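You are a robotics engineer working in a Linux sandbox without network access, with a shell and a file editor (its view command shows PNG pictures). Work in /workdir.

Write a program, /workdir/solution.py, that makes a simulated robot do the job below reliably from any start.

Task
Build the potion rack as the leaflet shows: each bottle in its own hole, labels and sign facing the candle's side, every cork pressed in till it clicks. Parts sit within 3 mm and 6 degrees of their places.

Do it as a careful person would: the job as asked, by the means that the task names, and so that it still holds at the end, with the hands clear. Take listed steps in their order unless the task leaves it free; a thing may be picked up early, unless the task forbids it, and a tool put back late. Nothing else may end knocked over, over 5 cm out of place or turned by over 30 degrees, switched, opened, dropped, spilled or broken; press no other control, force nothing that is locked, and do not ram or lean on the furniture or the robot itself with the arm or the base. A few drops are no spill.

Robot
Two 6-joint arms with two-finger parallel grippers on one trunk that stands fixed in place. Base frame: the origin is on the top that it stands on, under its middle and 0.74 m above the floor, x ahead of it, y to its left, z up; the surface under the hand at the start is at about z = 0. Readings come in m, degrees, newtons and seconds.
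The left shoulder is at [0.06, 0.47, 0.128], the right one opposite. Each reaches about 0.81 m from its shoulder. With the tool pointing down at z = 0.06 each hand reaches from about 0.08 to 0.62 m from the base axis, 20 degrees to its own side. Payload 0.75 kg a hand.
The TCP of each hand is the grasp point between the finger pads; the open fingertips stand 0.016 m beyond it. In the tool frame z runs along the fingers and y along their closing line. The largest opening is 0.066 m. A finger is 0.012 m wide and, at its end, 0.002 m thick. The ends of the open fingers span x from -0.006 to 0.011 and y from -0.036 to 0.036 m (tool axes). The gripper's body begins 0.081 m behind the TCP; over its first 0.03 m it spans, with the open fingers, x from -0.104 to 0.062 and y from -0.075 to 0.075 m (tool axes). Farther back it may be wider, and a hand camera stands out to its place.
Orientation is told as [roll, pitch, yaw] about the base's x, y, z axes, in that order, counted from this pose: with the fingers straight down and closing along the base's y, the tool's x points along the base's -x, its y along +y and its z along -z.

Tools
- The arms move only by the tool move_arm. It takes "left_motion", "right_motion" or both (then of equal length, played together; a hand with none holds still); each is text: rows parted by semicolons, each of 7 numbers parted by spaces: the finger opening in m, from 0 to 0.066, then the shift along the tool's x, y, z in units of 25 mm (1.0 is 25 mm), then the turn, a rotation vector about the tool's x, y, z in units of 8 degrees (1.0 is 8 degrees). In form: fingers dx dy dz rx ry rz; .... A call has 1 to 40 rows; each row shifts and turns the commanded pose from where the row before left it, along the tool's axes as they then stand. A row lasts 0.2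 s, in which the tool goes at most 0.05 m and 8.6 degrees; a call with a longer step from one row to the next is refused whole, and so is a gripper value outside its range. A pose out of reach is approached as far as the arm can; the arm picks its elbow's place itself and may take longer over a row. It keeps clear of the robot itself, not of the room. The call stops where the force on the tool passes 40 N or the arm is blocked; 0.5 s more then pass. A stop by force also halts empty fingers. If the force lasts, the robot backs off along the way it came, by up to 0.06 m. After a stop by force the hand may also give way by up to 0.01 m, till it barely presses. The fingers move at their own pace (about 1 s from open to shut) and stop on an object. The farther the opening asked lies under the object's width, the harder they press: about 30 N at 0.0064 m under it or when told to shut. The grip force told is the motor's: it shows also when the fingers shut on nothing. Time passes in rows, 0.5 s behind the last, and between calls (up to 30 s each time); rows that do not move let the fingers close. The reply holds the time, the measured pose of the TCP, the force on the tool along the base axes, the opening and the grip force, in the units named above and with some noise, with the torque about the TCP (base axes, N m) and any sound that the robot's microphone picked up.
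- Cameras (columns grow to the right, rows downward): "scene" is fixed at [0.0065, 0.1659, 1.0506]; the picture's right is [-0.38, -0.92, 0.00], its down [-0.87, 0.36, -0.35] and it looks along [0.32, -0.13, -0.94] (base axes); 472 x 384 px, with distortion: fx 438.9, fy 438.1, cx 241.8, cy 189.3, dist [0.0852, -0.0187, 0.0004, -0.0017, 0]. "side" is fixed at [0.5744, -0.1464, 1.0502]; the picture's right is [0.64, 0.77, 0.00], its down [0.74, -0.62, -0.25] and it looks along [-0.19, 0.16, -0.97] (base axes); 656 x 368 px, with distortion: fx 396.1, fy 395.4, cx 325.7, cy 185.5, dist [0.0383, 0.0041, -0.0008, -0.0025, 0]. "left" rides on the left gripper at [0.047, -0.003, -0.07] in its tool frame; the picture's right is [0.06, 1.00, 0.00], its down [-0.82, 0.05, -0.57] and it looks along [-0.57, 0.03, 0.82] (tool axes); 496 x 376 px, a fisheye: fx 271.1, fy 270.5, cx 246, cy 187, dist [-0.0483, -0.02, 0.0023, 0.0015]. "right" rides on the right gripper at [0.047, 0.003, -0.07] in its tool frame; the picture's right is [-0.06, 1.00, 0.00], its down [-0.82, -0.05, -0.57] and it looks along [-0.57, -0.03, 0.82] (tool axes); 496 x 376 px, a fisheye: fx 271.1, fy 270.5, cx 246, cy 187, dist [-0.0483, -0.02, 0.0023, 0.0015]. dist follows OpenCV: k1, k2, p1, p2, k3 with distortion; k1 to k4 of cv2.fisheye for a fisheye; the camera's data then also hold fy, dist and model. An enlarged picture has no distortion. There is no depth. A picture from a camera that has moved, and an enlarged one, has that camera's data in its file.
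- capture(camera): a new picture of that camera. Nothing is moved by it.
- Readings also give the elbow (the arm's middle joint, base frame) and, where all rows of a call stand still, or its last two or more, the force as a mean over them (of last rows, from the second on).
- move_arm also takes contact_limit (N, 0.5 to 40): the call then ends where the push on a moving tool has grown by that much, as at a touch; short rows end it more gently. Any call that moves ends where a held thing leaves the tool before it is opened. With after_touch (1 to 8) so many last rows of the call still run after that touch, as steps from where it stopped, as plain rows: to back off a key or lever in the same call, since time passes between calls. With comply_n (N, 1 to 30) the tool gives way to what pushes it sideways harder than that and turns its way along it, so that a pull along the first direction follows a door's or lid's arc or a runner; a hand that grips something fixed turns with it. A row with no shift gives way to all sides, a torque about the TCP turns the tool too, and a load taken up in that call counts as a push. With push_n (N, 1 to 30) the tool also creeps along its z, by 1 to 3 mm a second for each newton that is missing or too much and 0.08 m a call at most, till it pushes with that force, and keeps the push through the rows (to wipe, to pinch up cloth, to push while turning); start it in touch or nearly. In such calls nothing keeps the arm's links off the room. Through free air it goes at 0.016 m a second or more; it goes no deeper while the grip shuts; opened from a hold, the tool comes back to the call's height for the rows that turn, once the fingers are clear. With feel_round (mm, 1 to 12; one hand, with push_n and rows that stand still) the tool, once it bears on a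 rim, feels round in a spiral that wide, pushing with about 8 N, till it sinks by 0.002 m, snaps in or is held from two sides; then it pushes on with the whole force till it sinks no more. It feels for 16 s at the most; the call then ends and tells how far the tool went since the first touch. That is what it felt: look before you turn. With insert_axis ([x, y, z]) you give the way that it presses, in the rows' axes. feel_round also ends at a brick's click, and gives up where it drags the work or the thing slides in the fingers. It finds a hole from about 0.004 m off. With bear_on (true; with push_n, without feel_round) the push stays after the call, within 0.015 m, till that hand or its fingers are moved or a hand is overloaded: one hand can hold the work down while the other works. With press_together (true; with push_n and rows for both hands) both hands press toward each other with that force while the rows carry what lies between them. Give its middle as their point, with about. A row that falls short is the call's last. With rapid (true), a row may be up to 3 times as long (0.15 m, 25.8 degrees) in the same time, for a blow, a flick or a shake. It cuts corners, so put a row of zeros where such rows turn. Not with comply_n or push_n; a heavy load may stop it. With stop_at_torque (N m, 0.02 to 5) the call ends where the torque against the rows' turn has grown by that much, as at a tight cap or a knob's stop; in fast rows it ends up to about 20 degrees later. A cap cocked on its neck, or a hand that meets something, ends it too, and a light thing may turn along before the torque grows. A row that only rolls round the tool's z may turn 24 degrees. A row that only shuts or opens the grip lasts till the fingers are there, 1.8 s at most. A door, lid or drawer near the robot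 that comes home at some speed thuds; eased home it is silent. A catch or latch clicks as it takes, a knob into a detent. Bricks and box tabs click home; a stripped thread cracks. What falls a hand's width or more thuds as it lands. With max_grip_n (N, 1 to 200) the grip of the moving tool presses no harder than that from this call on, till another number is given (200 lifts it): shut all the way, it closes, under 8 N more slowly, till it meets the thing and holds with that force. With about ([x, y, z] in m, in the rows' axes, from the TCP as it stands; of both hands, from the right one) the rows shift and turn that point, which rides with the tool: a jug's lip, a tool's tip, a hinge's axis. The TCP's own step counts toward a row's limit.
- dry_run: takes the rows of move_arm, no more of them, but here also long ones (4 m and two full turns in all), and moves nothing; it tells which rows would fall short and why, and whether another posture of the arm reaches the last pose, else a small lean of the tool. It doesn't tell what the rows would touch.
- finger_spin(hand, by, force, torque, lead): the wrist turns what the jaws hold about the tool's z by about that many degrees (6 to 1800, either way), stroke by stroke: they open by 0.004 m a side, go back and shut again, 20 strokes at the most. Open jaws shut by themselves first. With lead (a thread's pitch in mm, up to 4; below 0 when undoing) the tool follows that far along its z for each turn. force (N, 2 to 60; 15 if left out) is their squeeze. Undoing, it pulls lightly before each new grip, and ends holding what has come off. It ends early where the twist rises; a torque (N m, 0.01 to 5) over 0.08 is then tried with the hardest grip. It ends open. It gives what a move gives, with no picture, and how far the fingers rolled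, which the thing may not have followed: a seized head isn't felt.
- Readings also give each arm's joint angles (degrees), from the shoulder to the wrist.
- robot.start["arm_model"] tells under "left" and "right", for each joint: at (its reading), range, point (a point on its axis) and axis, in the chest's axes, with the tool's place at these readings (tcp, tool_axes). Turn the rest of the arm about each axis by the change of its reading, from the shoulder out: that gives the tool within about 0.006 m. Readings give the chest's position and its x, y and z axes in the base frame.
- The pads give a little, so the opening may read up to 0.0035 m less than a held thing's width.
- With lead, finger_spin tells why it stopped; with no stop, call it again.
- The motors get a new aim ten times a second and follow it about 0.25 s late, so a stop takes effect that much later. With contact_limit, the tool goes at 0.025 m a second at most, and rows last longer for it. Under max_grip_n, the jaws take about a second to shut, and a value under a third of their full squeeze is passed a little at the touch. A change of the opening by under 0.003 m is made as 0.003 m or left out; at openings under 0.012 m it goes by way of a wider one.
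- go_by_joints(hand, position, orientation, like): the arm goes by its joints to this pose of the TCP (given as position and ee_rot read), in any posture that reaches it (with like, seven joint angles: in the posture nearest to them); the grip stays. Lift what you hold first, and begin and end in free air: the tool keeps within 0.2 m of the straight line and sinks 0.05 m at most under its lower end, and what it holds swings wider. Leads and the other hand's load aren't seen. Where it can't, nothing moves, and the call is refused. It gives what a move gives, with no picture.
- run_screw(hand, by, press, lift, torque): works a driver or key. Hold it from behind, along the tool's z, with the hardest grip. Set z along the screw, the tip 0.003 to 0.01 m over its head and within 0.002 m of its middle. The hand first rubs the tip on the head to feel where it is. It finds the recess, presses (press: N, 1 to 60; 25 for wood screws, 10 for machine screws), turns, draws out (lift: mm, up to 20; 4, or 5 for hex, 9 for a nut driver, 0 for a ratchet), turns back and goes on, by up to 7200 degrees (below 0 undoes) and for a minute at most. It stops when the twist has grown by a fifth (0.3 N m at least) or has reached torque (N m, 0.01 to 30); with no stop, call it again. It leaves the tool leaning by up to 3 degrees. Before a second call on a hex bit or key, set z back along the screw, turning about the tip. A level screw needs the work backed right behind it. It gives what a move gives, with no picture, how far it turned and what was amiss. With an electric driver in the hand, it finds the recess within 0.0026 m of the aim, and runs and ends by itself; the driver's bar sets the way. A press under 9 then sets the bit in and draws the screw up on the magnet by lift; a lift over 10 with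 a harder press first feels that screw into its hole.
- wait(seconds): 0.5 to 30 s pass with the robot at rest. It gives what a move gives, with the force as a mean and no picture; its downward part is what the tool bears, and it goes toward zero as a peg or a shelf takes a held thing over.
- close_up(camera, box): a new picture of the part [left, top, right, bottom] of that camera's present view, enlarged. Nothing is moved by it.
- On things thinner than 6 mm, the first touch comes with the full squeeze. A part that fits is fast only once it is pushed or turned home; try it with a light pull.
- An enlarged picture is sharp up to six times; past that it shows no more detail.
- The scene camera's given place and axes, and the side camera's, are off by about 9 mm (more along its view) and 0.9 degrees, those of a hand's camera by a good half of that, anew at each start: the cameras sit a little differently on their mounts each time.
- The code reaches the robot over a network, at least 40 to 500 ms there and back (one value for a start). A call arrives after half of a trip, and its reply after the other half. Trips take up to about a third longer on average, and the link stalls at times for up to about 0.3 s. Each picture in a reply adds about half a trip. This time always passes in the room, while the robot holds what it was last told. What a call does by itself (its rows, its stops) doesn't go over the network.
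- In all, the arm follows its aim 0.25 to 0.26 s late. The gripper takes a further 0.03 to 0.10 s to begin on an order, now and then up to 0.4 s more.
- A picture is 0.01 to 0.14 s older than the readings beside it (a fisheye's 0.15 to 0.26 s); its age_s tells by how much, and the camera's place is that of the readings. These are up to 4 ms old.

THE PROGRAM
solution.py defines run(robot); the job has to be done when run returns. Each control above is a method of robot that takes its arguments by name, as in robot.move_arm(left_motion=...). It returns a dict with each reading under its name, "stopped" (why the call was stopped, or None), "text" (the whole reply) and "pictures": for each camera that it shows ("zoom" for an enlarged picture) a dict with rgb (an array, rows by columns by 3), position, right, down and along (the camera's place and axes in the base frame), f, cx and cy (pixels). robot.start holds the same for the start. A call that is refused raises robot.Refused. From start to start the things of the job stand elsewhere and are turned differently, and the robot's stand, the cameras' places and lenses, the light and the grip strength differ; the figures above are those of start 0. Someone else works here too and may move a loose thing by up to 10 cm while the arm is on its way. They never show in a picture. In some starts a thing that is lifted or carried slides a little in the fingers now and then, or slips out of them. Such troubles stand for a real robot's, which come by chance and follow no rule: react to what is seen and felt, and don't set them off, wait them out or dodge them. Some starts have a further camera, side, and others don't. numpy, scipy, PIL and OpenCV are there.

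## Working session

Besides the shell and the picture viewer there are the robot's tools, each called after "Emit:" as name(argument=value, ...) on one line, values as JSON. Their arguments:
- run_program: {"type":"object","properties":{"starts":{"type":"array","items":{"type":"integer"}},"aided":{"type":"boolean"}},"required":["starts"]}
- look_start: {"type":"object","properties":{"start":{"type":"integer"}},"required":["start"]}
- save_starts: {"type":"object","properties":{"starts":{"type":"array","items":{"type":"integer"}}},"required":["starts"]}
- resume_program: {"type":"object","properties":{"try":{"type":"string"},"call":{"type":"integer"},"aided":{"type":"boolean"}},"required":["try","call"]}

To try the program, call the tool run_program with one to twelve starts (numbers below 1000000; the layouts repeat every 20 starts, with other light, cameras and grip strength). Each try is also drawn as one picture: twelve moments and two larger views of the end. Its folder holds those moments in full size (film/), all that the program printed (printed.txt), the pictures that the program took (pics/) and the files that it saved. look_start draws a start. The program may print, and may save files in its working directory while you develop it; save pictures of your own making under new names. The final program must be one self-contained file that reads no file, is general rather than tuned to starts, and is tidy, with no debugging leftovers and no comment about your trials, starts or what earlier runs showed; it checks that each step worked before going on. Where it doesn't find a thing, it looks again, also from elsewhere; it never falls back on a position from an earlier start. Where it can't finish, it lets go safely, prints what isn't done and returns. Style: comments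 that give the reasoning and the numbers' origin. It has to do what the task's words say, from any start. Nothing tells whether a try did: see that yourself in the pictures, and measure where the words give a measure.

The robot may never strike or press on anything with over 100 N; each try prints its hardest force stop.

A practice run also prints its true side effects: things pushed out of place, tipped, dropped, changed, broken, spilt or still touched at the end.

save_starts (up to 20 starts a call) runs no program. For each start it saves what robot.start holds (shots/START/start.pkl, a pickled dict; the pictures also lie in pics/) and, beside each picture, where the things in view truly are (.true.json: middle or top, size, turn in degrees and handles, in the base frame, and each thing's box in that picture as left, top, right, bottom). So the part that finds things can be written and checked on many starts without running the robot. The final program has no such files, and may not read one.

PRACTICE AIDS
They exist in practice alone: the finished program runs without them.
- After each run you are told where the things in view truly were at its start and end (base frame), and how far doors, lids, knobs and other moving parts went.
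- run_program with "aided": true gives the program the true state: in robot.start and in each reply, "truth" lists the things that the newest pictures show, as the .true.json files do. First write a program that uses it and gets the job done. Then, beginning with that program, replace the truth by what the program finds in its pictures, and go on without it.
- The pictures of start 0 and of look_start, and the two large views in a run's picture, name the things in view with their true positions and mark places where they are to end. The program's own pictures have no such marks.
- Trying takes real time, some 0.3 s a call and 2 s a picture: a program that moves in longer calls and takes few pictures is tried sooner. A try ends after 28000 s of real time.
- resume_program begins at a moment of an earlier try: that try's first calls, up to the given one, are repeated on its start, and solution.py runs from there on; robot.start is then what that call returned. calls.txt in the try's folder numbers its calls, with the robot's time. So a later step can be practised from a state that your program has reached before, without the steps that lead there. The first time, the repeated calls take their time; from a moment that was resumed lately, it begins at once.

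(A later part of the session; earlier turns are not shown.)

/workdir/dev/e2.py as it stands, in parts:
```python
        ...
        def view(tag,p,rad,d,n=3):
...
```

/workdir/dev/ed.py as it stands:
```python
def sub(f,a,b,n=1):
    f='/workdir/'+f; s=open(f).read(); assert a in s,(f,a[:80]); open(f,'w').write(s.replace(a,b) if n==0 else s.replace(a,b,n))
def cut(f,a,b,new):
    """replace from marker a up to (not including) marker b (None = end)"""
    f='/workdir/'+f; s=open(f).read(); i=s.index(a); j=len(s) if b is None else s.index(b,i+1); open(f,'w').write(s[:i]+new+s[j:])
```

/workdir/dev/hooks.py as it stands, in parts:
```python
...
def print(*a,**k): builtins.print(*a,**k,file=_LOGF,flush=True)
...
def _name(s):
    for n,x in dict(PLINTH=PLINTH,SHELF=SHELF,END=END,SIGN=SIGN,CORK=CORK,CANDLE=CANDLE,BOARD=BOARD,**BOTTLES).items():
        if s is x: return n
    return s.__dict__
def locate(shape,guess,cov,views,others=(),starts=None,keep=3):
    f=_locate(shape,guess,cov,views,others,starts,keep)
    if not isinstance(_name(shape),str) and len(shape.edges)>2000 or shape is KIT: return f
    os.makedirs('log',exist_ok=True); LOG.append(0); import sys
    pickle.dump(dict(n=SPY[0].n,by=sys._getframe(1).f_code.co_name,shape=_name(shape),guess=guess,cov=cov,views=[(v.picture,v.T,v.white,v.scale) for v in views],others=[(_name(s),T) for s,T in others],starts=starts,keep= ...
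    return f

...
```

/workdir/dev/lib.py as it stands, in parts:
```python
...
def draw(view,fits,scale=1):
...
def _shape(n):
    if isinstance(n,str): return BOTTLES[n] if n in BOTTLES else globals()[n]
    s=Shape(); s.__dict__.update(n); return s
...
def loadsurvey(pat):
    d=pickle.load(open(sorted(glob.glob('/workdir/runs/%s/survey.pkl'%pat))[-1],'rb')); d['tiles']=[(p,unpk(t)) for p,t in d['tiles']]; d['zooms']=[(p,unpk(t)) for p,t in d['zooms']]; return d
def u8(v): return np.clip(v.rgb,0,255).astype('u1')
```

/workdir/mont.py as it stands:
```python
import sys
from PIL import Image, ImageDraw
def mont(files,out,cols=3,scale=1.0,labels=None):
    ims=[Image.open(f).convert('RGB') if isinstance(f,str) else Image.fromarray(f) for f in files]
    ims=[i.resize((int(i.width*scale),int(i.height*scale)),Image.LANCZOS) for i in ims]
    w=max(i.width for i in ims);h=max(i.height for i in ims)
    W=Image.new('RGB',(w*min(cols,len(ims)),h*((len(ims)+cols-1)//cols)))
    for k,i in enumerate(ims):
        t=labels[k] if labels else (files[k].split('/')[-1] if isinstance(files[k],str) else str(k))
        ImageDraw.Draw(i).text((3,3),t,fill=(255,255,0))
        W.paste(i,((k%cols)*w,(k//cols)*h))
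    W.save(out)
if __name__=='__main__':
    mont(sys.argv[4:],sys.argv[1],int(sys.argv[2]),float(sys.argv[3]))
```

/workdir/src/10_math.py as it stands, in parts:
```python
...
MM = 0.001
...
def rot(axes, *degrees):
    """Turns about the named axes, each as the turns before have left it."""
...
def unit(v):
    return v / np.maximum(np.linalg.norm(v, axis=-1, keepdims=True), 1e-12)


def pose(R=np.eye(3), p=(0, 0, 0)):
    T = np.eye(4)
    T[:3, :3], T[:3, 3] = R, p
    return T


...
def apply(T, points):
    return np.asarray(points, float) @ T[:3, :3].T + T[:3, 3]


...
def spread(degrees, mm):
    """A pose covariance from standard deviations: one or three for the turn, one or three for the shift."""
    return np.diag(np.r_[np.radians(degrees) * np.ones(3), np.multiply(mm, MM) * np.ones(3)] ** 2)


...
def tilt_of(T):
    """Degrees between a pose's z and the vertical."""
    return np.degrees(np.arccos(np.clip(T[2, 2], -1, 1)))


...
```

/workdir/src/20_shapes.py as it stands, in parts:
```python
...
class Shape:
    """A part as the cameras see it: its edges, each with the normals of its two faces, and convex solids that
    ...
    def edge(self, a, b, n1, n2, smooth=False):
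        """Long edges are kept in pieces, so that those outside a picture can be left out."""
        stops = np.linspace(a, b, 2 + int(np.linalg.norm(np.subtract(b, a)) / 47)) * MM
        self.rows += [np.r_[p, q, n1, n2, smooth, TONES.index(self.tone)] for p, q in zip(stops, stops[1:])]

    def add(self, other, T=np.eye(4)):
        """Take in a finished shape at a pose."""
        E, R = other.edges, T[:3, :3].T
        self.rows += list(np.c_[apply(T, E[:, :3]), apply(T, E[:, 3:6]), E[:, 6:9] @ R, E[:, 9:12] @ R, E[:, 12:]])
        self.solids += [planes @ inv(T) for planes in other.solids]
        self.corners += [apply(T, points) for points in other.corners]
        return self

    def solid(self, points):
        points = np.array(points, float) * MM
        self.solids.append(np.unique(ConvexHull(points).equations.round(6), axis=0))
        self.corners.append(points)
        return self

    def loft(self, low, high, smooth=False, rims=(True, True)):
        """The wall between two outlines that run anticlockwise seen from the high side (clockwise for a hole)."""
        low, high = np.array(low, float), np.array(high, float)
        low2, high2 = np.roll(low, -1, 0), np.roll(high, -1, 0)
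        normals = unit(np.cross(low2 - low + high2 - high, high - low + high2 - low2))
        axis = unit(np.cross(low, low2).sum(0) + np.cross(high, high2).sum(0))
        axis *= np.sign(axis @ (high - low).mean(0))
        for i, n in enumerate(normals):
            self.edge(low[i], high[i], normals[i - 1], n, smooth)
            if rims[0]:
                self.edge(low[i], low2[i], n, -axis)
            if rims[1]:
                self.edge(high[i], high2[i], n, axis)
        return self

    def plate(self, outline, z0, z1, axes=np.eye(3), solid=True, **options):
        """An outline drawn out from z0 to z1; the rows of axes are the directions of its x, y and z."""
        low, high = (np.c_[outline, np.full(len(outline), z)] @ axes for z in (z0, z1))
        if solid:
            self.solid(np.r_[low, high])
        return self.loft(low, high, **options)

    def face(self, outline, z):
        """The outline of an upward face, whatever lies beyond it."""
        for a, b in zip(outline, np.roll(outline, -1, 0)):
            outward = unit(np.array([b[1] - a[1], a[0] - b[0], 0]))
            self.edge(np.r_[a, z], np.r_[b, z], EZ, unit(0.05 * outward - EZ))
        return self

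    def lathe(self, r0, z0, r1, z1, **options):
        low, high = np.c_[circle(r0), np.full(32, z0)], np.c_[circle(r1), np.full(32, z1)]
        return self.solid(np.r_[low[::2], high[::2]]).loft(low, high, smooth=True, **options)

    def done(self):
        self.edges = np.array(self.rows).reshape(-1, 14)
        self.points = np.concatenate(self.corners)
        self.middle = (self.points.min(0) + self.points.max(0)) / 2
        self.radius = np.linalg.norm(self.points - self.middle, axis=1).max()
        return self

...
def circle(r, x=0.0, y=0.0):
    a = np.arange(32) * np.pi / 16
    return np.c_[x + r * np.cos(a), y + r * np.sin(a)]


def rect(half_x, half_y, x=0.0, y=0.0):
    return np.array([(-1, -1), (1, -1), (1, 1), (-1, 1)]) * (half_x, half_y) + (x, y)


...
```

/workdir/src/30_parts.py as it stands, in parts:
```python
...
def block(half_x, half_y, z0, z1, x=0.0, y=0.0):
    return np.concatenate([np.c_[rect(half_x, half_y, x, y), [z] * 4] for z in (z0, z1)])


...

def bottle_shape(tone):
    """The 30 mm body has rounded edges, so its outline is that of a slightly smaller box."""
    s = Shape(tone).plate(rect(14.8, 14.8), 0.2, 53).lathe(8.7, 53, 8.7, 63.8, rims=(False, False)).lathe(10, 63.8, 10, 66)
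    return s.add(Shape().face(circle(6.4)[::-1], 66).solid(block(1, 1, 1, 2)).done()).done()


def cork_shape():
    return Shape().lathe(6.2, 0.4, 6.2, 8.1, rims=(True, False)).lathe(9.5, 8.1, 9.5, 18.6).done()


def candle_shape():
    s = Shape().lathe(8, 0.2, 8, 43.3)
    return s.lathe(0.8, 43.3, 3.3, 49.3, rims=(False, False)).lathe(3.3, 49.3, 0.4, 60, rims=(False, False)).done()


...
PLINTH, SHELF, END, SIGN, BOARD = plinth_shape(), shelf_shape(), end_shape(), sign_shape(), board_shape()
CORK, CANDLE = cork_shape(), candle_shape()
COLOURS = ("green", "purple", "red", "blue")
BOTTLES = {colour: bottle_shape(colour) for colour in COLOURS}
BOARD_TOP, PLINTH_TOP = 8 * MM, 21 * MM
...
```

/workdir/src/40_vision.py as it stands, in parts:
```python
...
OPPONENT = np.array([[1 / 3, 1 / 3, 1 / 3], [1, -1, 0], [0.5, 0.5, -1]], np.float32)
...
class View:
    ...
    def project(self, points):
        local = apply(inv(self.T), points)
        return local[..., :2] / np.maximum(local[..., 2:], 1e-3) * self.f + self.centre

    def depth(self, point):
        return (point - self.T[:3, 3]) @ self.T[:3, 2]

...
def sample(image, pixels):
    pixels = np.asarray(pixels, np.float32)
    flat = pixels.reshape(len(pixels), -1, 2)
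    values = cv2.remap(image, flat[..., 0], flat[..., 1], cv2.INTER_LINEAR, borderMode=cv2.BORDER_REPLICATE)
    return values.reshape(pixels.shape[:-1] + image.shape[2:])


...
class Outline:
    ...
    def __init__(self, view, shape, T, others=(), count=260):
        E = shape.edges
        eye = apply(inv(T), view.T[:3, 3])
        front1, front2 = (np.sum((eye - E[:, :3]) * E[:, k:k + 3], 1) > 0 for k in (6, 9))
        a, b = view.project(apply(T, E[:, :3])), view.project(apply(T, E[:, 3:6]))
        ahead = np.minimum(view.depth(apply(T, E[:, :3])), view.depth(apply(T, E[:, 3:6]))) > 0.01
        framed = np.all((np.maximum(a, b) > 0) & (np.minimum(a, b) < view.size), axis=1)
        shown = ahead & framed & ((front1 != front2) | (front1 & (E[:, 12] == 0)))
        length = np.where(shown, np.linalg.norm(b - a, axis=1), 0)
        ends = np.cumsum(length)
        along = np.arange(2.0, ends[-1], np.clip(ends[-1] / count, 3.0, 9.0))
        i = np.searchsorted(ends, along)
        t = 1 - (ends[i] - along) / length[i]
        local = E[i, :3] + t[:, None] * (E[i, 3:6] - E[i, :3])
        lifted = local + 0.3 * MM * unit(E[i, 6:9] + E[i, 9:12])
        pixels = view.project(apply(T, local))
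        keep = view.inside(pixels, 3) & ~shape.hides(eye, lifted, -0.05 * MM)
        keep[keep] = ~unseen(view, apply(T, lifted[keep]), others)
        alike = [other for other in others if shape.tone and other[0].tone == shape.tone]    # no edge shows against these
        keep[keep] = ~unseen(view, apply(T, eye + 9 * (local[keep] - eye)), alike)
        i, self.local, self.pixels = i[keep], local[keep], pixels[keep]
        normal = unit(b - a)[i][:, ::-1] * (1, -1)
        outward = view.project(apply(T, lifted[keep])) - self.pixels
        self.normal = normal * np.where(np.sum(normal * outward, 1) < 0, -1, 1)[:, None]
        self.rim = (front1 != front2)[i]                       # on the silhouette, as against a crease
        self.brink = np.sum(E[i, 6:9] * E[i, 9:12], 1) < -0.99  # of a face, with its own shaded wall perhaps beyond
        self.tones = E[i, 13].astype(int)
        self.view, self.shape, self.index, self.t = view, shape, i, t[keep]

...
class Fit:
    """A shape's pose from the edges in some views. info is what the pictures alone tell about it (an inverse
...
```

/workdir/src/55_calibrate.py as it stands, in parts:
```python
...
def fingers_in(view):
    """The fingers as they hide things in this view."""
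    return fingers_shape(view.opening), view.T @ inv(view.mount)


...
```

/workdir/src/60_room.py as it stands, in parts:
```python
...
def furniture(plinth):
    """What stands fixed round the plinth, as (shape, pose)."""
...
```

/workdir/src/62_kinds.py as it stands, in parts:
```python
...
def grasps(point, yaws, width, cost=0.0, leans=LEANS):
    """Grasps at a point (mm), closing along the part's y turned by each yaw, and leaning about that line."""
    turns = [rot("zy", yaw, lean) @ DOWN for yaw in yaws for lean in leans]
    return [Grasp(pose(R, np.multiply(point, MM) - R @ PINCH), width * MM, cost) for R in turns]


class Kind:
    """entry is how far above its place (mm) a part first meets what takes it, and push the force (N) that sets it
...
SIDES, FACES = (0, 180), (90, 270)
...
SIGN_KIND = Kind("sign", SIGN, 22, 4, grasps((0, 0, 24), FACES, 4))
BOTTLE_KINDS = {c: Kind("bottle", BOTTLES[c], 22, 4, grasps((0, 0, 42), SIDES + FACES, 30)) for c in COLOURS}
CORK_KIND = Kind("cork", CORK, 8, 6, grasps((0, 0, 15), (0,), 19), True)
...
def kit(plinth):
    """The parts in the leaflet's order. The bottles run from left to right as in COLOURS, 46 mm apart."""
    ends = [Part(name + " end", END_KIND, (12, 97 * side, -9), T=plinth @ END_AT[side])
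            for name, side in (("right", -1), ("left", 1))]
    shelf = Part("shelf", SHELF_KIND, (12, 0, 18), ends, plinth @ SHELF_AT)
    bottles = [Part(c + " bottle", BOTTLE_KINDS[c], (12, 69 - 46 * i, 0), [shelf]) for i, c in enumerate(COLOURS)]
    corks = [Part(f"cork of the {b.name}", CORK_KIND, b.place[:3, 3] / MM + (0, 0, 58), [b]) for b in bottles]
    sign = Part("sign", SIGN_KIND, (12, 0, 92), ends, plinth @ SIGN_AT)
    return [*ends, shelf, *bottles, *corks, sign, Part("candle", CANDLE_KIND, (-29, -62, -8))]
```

View /workdir/pics/m.png

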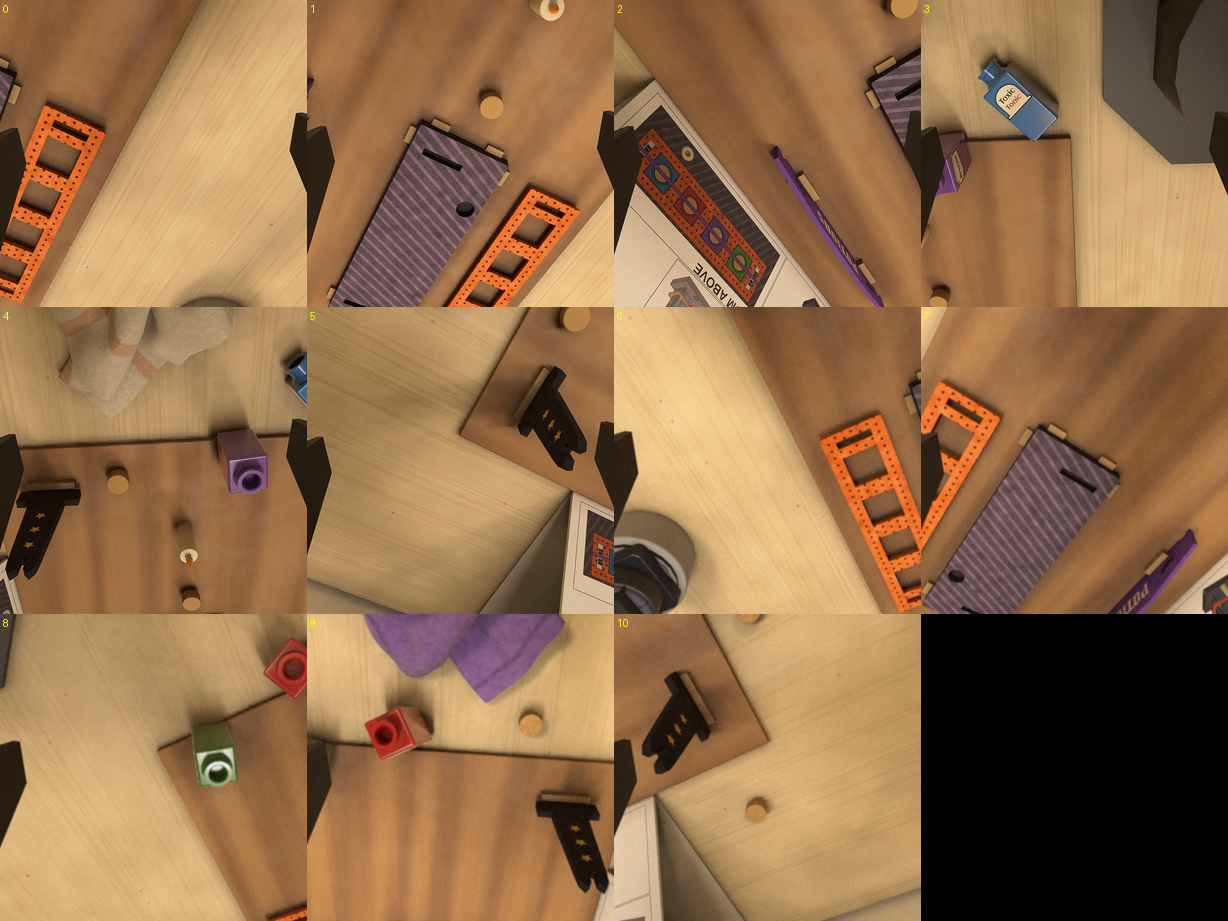

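```bash
cd /workdir/dev && cat > s2.py <<'E'
from lib import *
def covered(view, things, grow):
    """Which pixels show one of these things, or lie within grow pixels of one."""
    mask = np.zeros(view.size[::-1], np.uint8)
    for shape, T in things:
        for corners in shape.corners:
            points = apply(T, corners)
            a, b = (points[k] for k in np.triu_indices(len(points), 1))
            da, db = view.depth(a) - 0.02, view.depth(b) - 0.02
            cut = da * db < 0
            points = np.r_[points[view.depth(points) > 0.02], a[cut] + (b - a)[cut] * (da[cut] / (da - db)[cut])[:, None]]
            if len(points) > 2:
                cv2.fillConvexPoly(mask, cv2.convexHull(np.int32(view.project(points).clip(-3e4, 3e4))), 1)
    return cv2.dilate(mask, np.ones((2 * grow + 1,) * 2)) > 0
def standing_out(view):
    rgb=np.uint8(np.clip(view.rgb*0.9,0,255))
    ground=cv2.medianBlur(rgb,91).astype('f4')@OPPONENT.T
    col=cv2.GaussianBlur(rgb.astype('f4'),(0,0),1.5)@OPPONENT.T
    c=np.linalg.norm(col-ground,axis=2)/(ground[...,0]+25)
    g=np.sqrt(sum(cv2.Sobel(col,cv2.CV_32F,*k)**2 for k in((1,0),(0,1))).sum(2))/8/(col[...,0]+25)
    return c,g
if __name__=='__main__':
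    d=loadsurvey(sys.argv[1]); ims=[]
    known=[x for x in furniture(d['P']) if x[0] is not BOARD]+[(p.shape,p.T) for p in kit(d['P']) if p.T is not None]
    for p,v in d['tiles']:
        c,g=standing_out(v); m=covered(v,known+[fingers_in(v)],6)
        im=np.dstack([c/.3,g/.03,m*.5]); ims.append(np.uint8(np.clip(im,0,1)*255))
    mont(ims,'/workdir/pics/m.png',4,.55)
E
python3 s2.py '*start4'
```

```text
(no output)
```

View /workdir/pics/m.png

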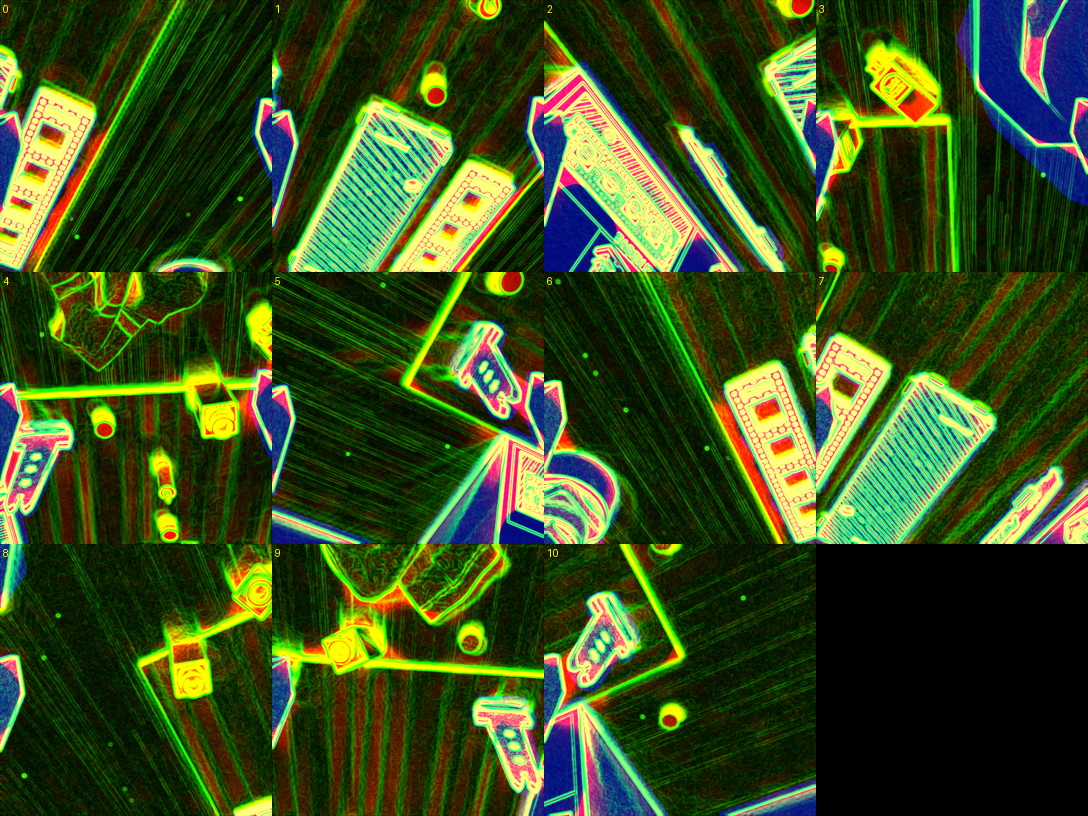

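```bash
cd /workdir/dev && cat > s3.py <<'E'
from lib import *
ims=[];lb=[]
for s in (1,15,4,16,12):
    d=loadsurvey('*start%d'%s)
    for t,v in d['zooms']:
        if sys.argv[1] in t['name']: ims.append(u8(v)); lb.append('%d %s'%(s,t['tilt']))
print(len(ims)); mont(ims[:24],'/workdir/pics/m.png',6,.45,lb)
E
python3 s3.py bottle
```

```text
27
```

View /workdir/pics/m.png

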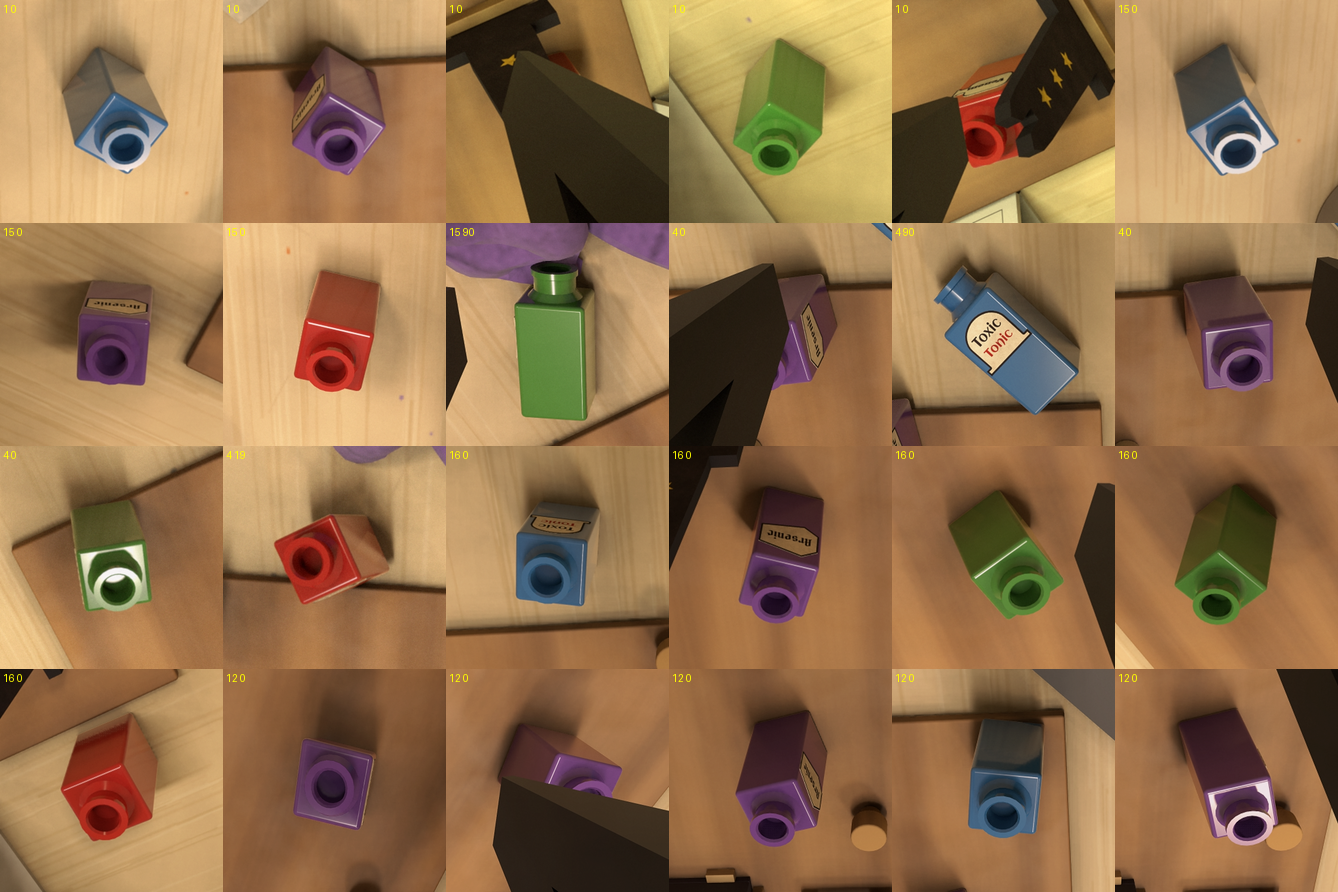

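```bash
cd /workdir/dev && cat > s4.py <<'E'
from lib import *
B=Shape().plate(rect(14.8, 14.8), 0.2, 53).lathe(8.7, 53, 8.7, 63.8, rims=(False, False)).lathe(10, 63.8, 10, 66)
B.add(Shape().face(circle(6.4)[::-1], 66).solid(block(1, 1, 1, 2)).done()).done()
ims=[];k=0
for s in (1,15,4,16,12):
    d=loadsurvey('*start%d'%s)
    for t,v in d['zooms']:
        if 'bottle' in t['name']:
            k+=1
            if k-1 not in (8,10,15,21,19,16): continue
            c=apply(d['M'],t['centre']); Rs=[rot('z',t['yaw'])] if t['tilt']<30 else [rot('zy',y,90) for y in range(0,360,10)]
            st=[pose(R,c-R@B.middle) for R in Rs]
            f=locate(B,st[0],spread(3,3),[v],[fingers_in(v)],st); print(s,round(f.support,2),round(f.score,2),(apply(f.T,B.middle)-c)*1000,tilt_of(f.T))
            im=draw(v,[f],2); p=(v.project(apply(f.T,B.middle))*2).astype(int); ims.append(np.ascontiguousarray(np.pad(im,((200,200),(200,200),(0,0)))[p[1]-160:p[1]+560,p[0]-160:p[0]+560]))
mont(ims,'/workdir/pics/m.png',3,.66)
E
python3 s4.py
```

```text
15 0.76 0.68 [-1.68   -0.8213 -0.5176] 91.20807975501282
4 0.81 0.69 [ 1.0091  0.4008 -3.7229] 91.11261691383076
16 0.8 0.68 [ 0.1324 -1.178   1.1502] 0.20337970471624667
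16 0.82 0.72 [ 0.06   -0.5492 -0.926 ] 0.7954209629698726
12 0.94 0.8 [ 0.0843  0.7687 -2.883 ] 1.520662982632185
12 0.77 0.62 [-0.1653  1.4798 -3.2013] 0.10624846628186217
```

View /workdir/pics/m.png

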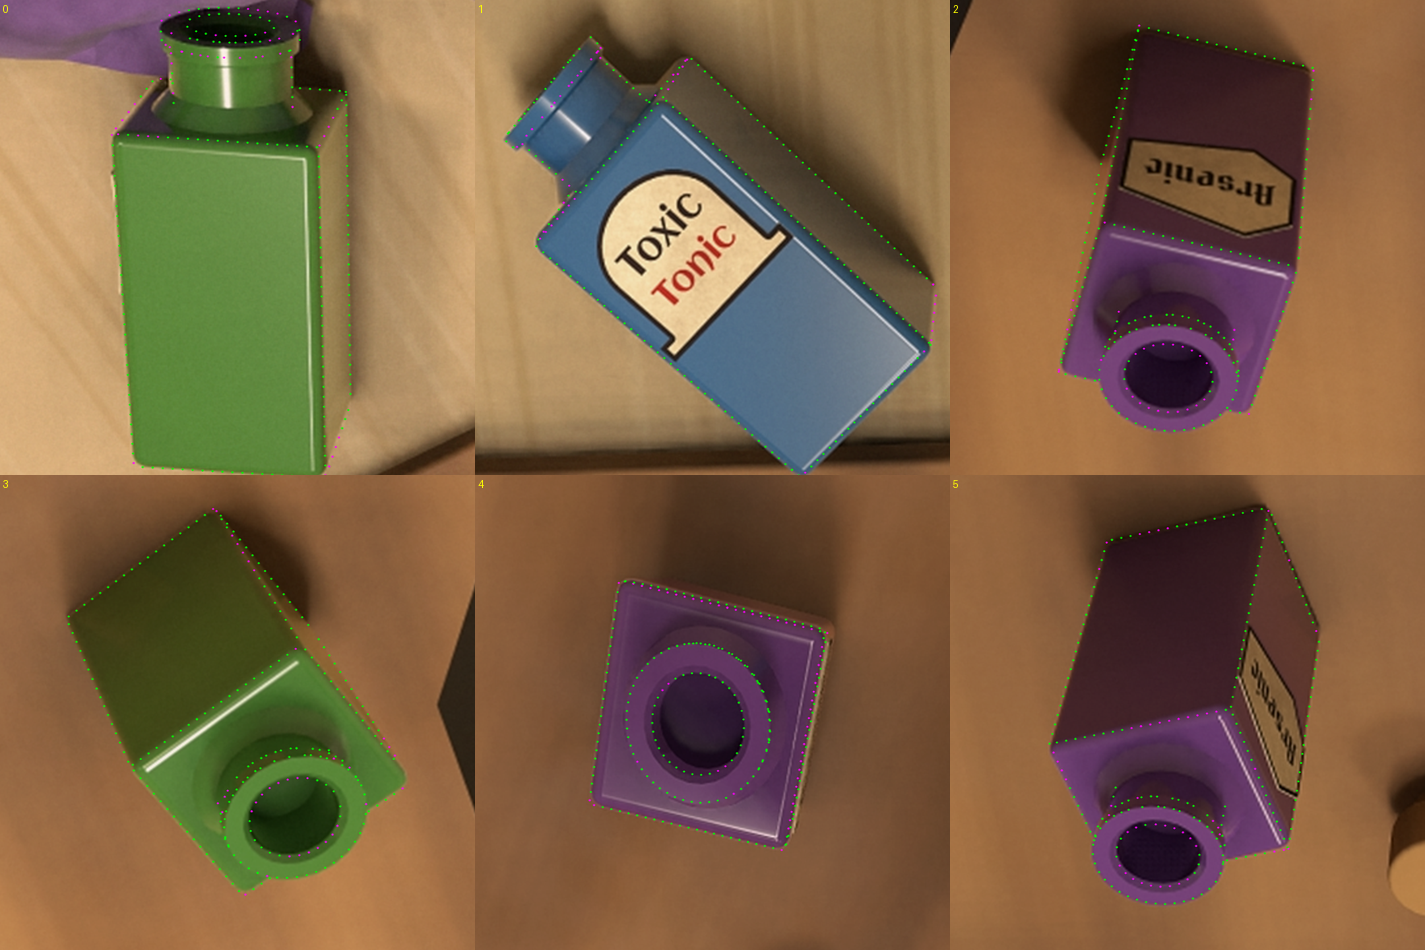

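```bash
cd /workdir/dev && python3 - <<'E'
from ed import *
sub('src/20_shapes.py','''    def loft(self,''','''    def pebble(self, points):
        """A convex solid with rounded edges, so that only its silhouette shows."""
        hull = ConvexHull(points)
        for corners, neighbours, plane in zip(hull.simplices, hull.neighbors, hull.equations):
            for k, other in enumerate(hull.equations[neighbours]):
                if tuple(other.round(6)) > tuple(plane.round(6)):
                    self.edge(*hull.points[np.delete(corners, k)], plane[:3], other[:3], smooth=True)
        return self.solid(points)

    def loft(self,''')
sub('src/40_vision.py','''        front1, front2 = (np.sum((eye - E[:, :3]) * E[:, k:k + 3], 1) > 0 for k in (6, 9))''','''        # A face that is seen almost edge on only mirrors what lies behind it.
        front1, front2 = (np.sum(unit(eye - E[:, :3]) * E[:, k:k + 3], 1) > 0.04 for k in (6, 9))''')
E
cat > s5.py <<'E'
from lib import *
from multiprocessing import Pool
def mk(w=15,h=52.5,c=1.,rn=8.7,rl=10,zl=63.8,rm=6.4,zs=56,rs=12,top=66):
    pts=np.concatenate([block(w,w-c,c,h-c),block(w-c,w,c,h-c),block(w-c,w-c,0,h)])
    B=Shape().pebble(pts).lathe(rs,h,rn,zs,rims=(False,False)).lathe(rn, zs, rn, zl, rims=(False, False)).lathe(rl, zl, rl, top)
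    return B.add(Shape().face(circle(rm)[::-1], top).solid(block(1, 1, 1, 2)).done()).done()
B=mk(); data=[]
for s in (1,15,4,16,12):
    d=loadsurvey('*start%d'%s)
    for t,v in d['zooms']:
        if 'bottle' in t['name'] and t['tilt']!=19:
            c=apply(d['M'],t['centre']); Rs=[rot('z',t['yaw'])] if t['tilt']<30 else [rot('zy',y,90) for y in range(0,360,10)]
            st=[pose(R,c-R@B.middle) for R in Rs]
            f=locate(B,st[0],spread(1.5,[3,3,1.5]),[v],[fingers_in(v)],st)
            if f.score>.55 and f.count>100: data.append((v,f.T,c,pose(f.T[:3,:3] if t['tilt']>30 else Rs[0],f.T[:3,3])))
def ev(k):
    B=mk(**k); o=[]
    for v,T,c,G in data:
        f=Fit(B,G,spread(1.,[3,3,3]),[v],[fingers_in(v)],T,2); o.append((f.score,f.support,(apply(f.T,[0,0,.033])-c)[2]*1000))
    return np.r_[np.mean(o,0),np.std(o,0)[2]].round(3)
if __name__=='__main__':
    print(len(data)); k=dict(w=15,h=52.5,c=1.,rn=8.7,rl=10,zl=63.8,rm=6.4,zs=56,rs=12,top=66); best=ev(k); print(best)
    with Pool(8) as P:
      for it in range(2):
        for n,st in dict(h=.4,c=.25,rn=.15,rl=.1,zl=.4,rm=.2,zs=.6,rs=.4,top=.3).items():
            ks=[dict(k,**{n:round(k[n]+i*st,2)}) for i in(-3,-2,-1,0,1,2,3)]; r=P.map(ev,ks); i=np.argmax([x[0] for x in r]); k=ks[i]
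            if it: print(n,k[n],[x[0].item() for x in r],r[i])
    print(k)
E
nproc; time OMP_NUM_THREADS=1 python3 s5.py
```

```text
2
21
[ 0.678  0.759 -1.27   1.562]
h 53.7 [0.705, 0.715, 0.73, 0.748, 0.746, 0.728, 0.704] [ 0.748  0.835 -1.575  1.326]
c 1.25 [0.712, 0.735, 0.752, 0.748, 0.728, 0.707, 0.687] [ 0.752  0.832 -2.423  1.372]
rn 8.85 [0.751, 0.752, 0.752, 0.752, 0.754, 0.754, 0.751] [ 0.754  0.839 -2.414  1.374]
rl 10.1 [0.7, 0.722, 0.742, 0.754, 0.744, 0.729, 0.702] [ 0.754  0.839 -2.414  1.374]
zl 63.4 [0.716, 0.725, 0.742, 0.754, 0.739, 0.717, 0.718] [ 0.754  0.839 -2.414  1.374]
rm 6.0 [0.739, 0.741, 0.745, 0.754, 0.755, 0.743, 0.74] [ 0.755  0.838 -2.49   1.416]
zs 57.2 [0.752, 0.751, 0.751, 0.755, 0.754, 0.753, 0.752] [ 0.755  0.838 -2.49   1.416]
rs 11.2 [0.756, 0.755, 0.756, 0.755, 0.754, 0.753, 0.753] [ 0.756  0.838 -2.44   1.414]
top 66.0 [0.704, 0.729, 0.744, 0.756, 0.736, 0.708, 0.683] [ 0.756  0.838 -2.44   1.414]
{'w': 15, 'h': 53.7, 'c': 1.25, 'rn': 8.85, 'rl': 10.1, 'zl': 63.4, 'rm': 6.0, 'zs': 57.2, 'rs': 11.2, 'top': 66.0}
real	0m19.034s
user	0m30.995s
sys	0m0.734s
```

```bash
cd /workdir/dev && python3 - <<'E'
from ed import *
cut('src/30_parts.py','def bottle_shape','def cork_shape','''def bottle_shape():
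    body = np.r_[block(14.9, 13.7, 1.2, 52.4), block(13.7, 14.9, 1.2, 52.4), block(13.7, 13.7, 0, 53.6)]
    s = Shape().pebble(body).lathe(11.3, 53.6, 8.8, 57, rims=(False, False)).lathe(8.8, 57, 8.8, 63.4, rims=(False, False))
    return s.lathe(10, 63.4, 10, 66).face(circle(6.1)[::-1], 66).done()


''')
sub('src/30_parts.py','''CORK, CANDLE = cork_shape(), candle_shape()
COLOURS = ("green", "purple", "red", "blue")
BOTTLES = {colour: bottle_shape(colour) for colour in COLOURS}''','''BOTTLE, CORK, CANDLE = bottle_shape(), cork_shape(), candle_shape()
COLOURS = ("green", "purple", "red", "blue")''')
sub('src/62_kinds.py','BOTTLE_KINDS = {c: Kind("bottle", BOTTLES[c], 22, 4, grasps((0, 0, 42), SIDES + FACES, 30)) for c in COLOURS}','BOTTLE_KIND = Kind("bottle", BOTTLE, 22, 4, grasps((0, 0, 42), SIDES + FACES, 30))')
sub('src/62_kinds.py','BOTTLE_KINDS[c]','BOTTLE_KIND')
sub('dev/hooks.py','BOARD=BOARD,**BOTTLES)','BOARD=BOARD,BOTTLE=BOTTLE)')
sub('dev/lib.py','return BOTTLES[n] if n in BOTTLES else globals()[n]','return BOTTLE if n in COLOURS else globals()[n]')
E
cat > s6.py <<'E'
from lib import *
B=BOTTLE; ims=[];lb=[]
for s in (1,15,4,16,12):
    d=loadsurvey('*start%d'%s)
    for t,v in d['zooms']:
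        if 'bottle' in t['name'] and t['tilt']!=19:
            c=apply(d['M'],t['centre']); Rs=[rot('z',t['yaw']+90)] if t['tilt']<30 else [rot('zy',y,90) for y in range(0,360,10)]
            st=[pose(R,c-R@B.middle) for R in Rs]
            f=locate(B,st[0],spread(1.5,[3,3,1.5]),[v],[fingers_in(v)],st)
            if f.score<.55 or f.count<100: continue
            for k in range(4):
                T=f.T@pose(rot('z',90*k)); cs=unit(v.T[:3,3]-apply(T,[-.015,0,.038]))@-T[:3,0]
                if cs<.08: continue
                y,z=np.meshgrid(np.linspace(14,-14,85),np.linspace(53,1,157)); P=apply(T,np.dstack([0*y-15,y,z])*MM)
                im=sample(v.rgb,v.project(P)); L=np.log(cv2.GaussianBlur(im.mean(2),(0,0),.8)+10)
                g=np.abs(L[21:69,11:76]-L[21:69,9:74]); e=np.percentile(g,80)
                ims.append(np.uint8(im.clip(0,255))); lb.append('%.2f %.3f%s'%(cs,e,'*' if k==0 and t['tilt']<30 else ''))
mont(ims,'/workdir/pics/m.png',12,1.,lb)
E
python3 s6.py
```

```text
(no output)
```

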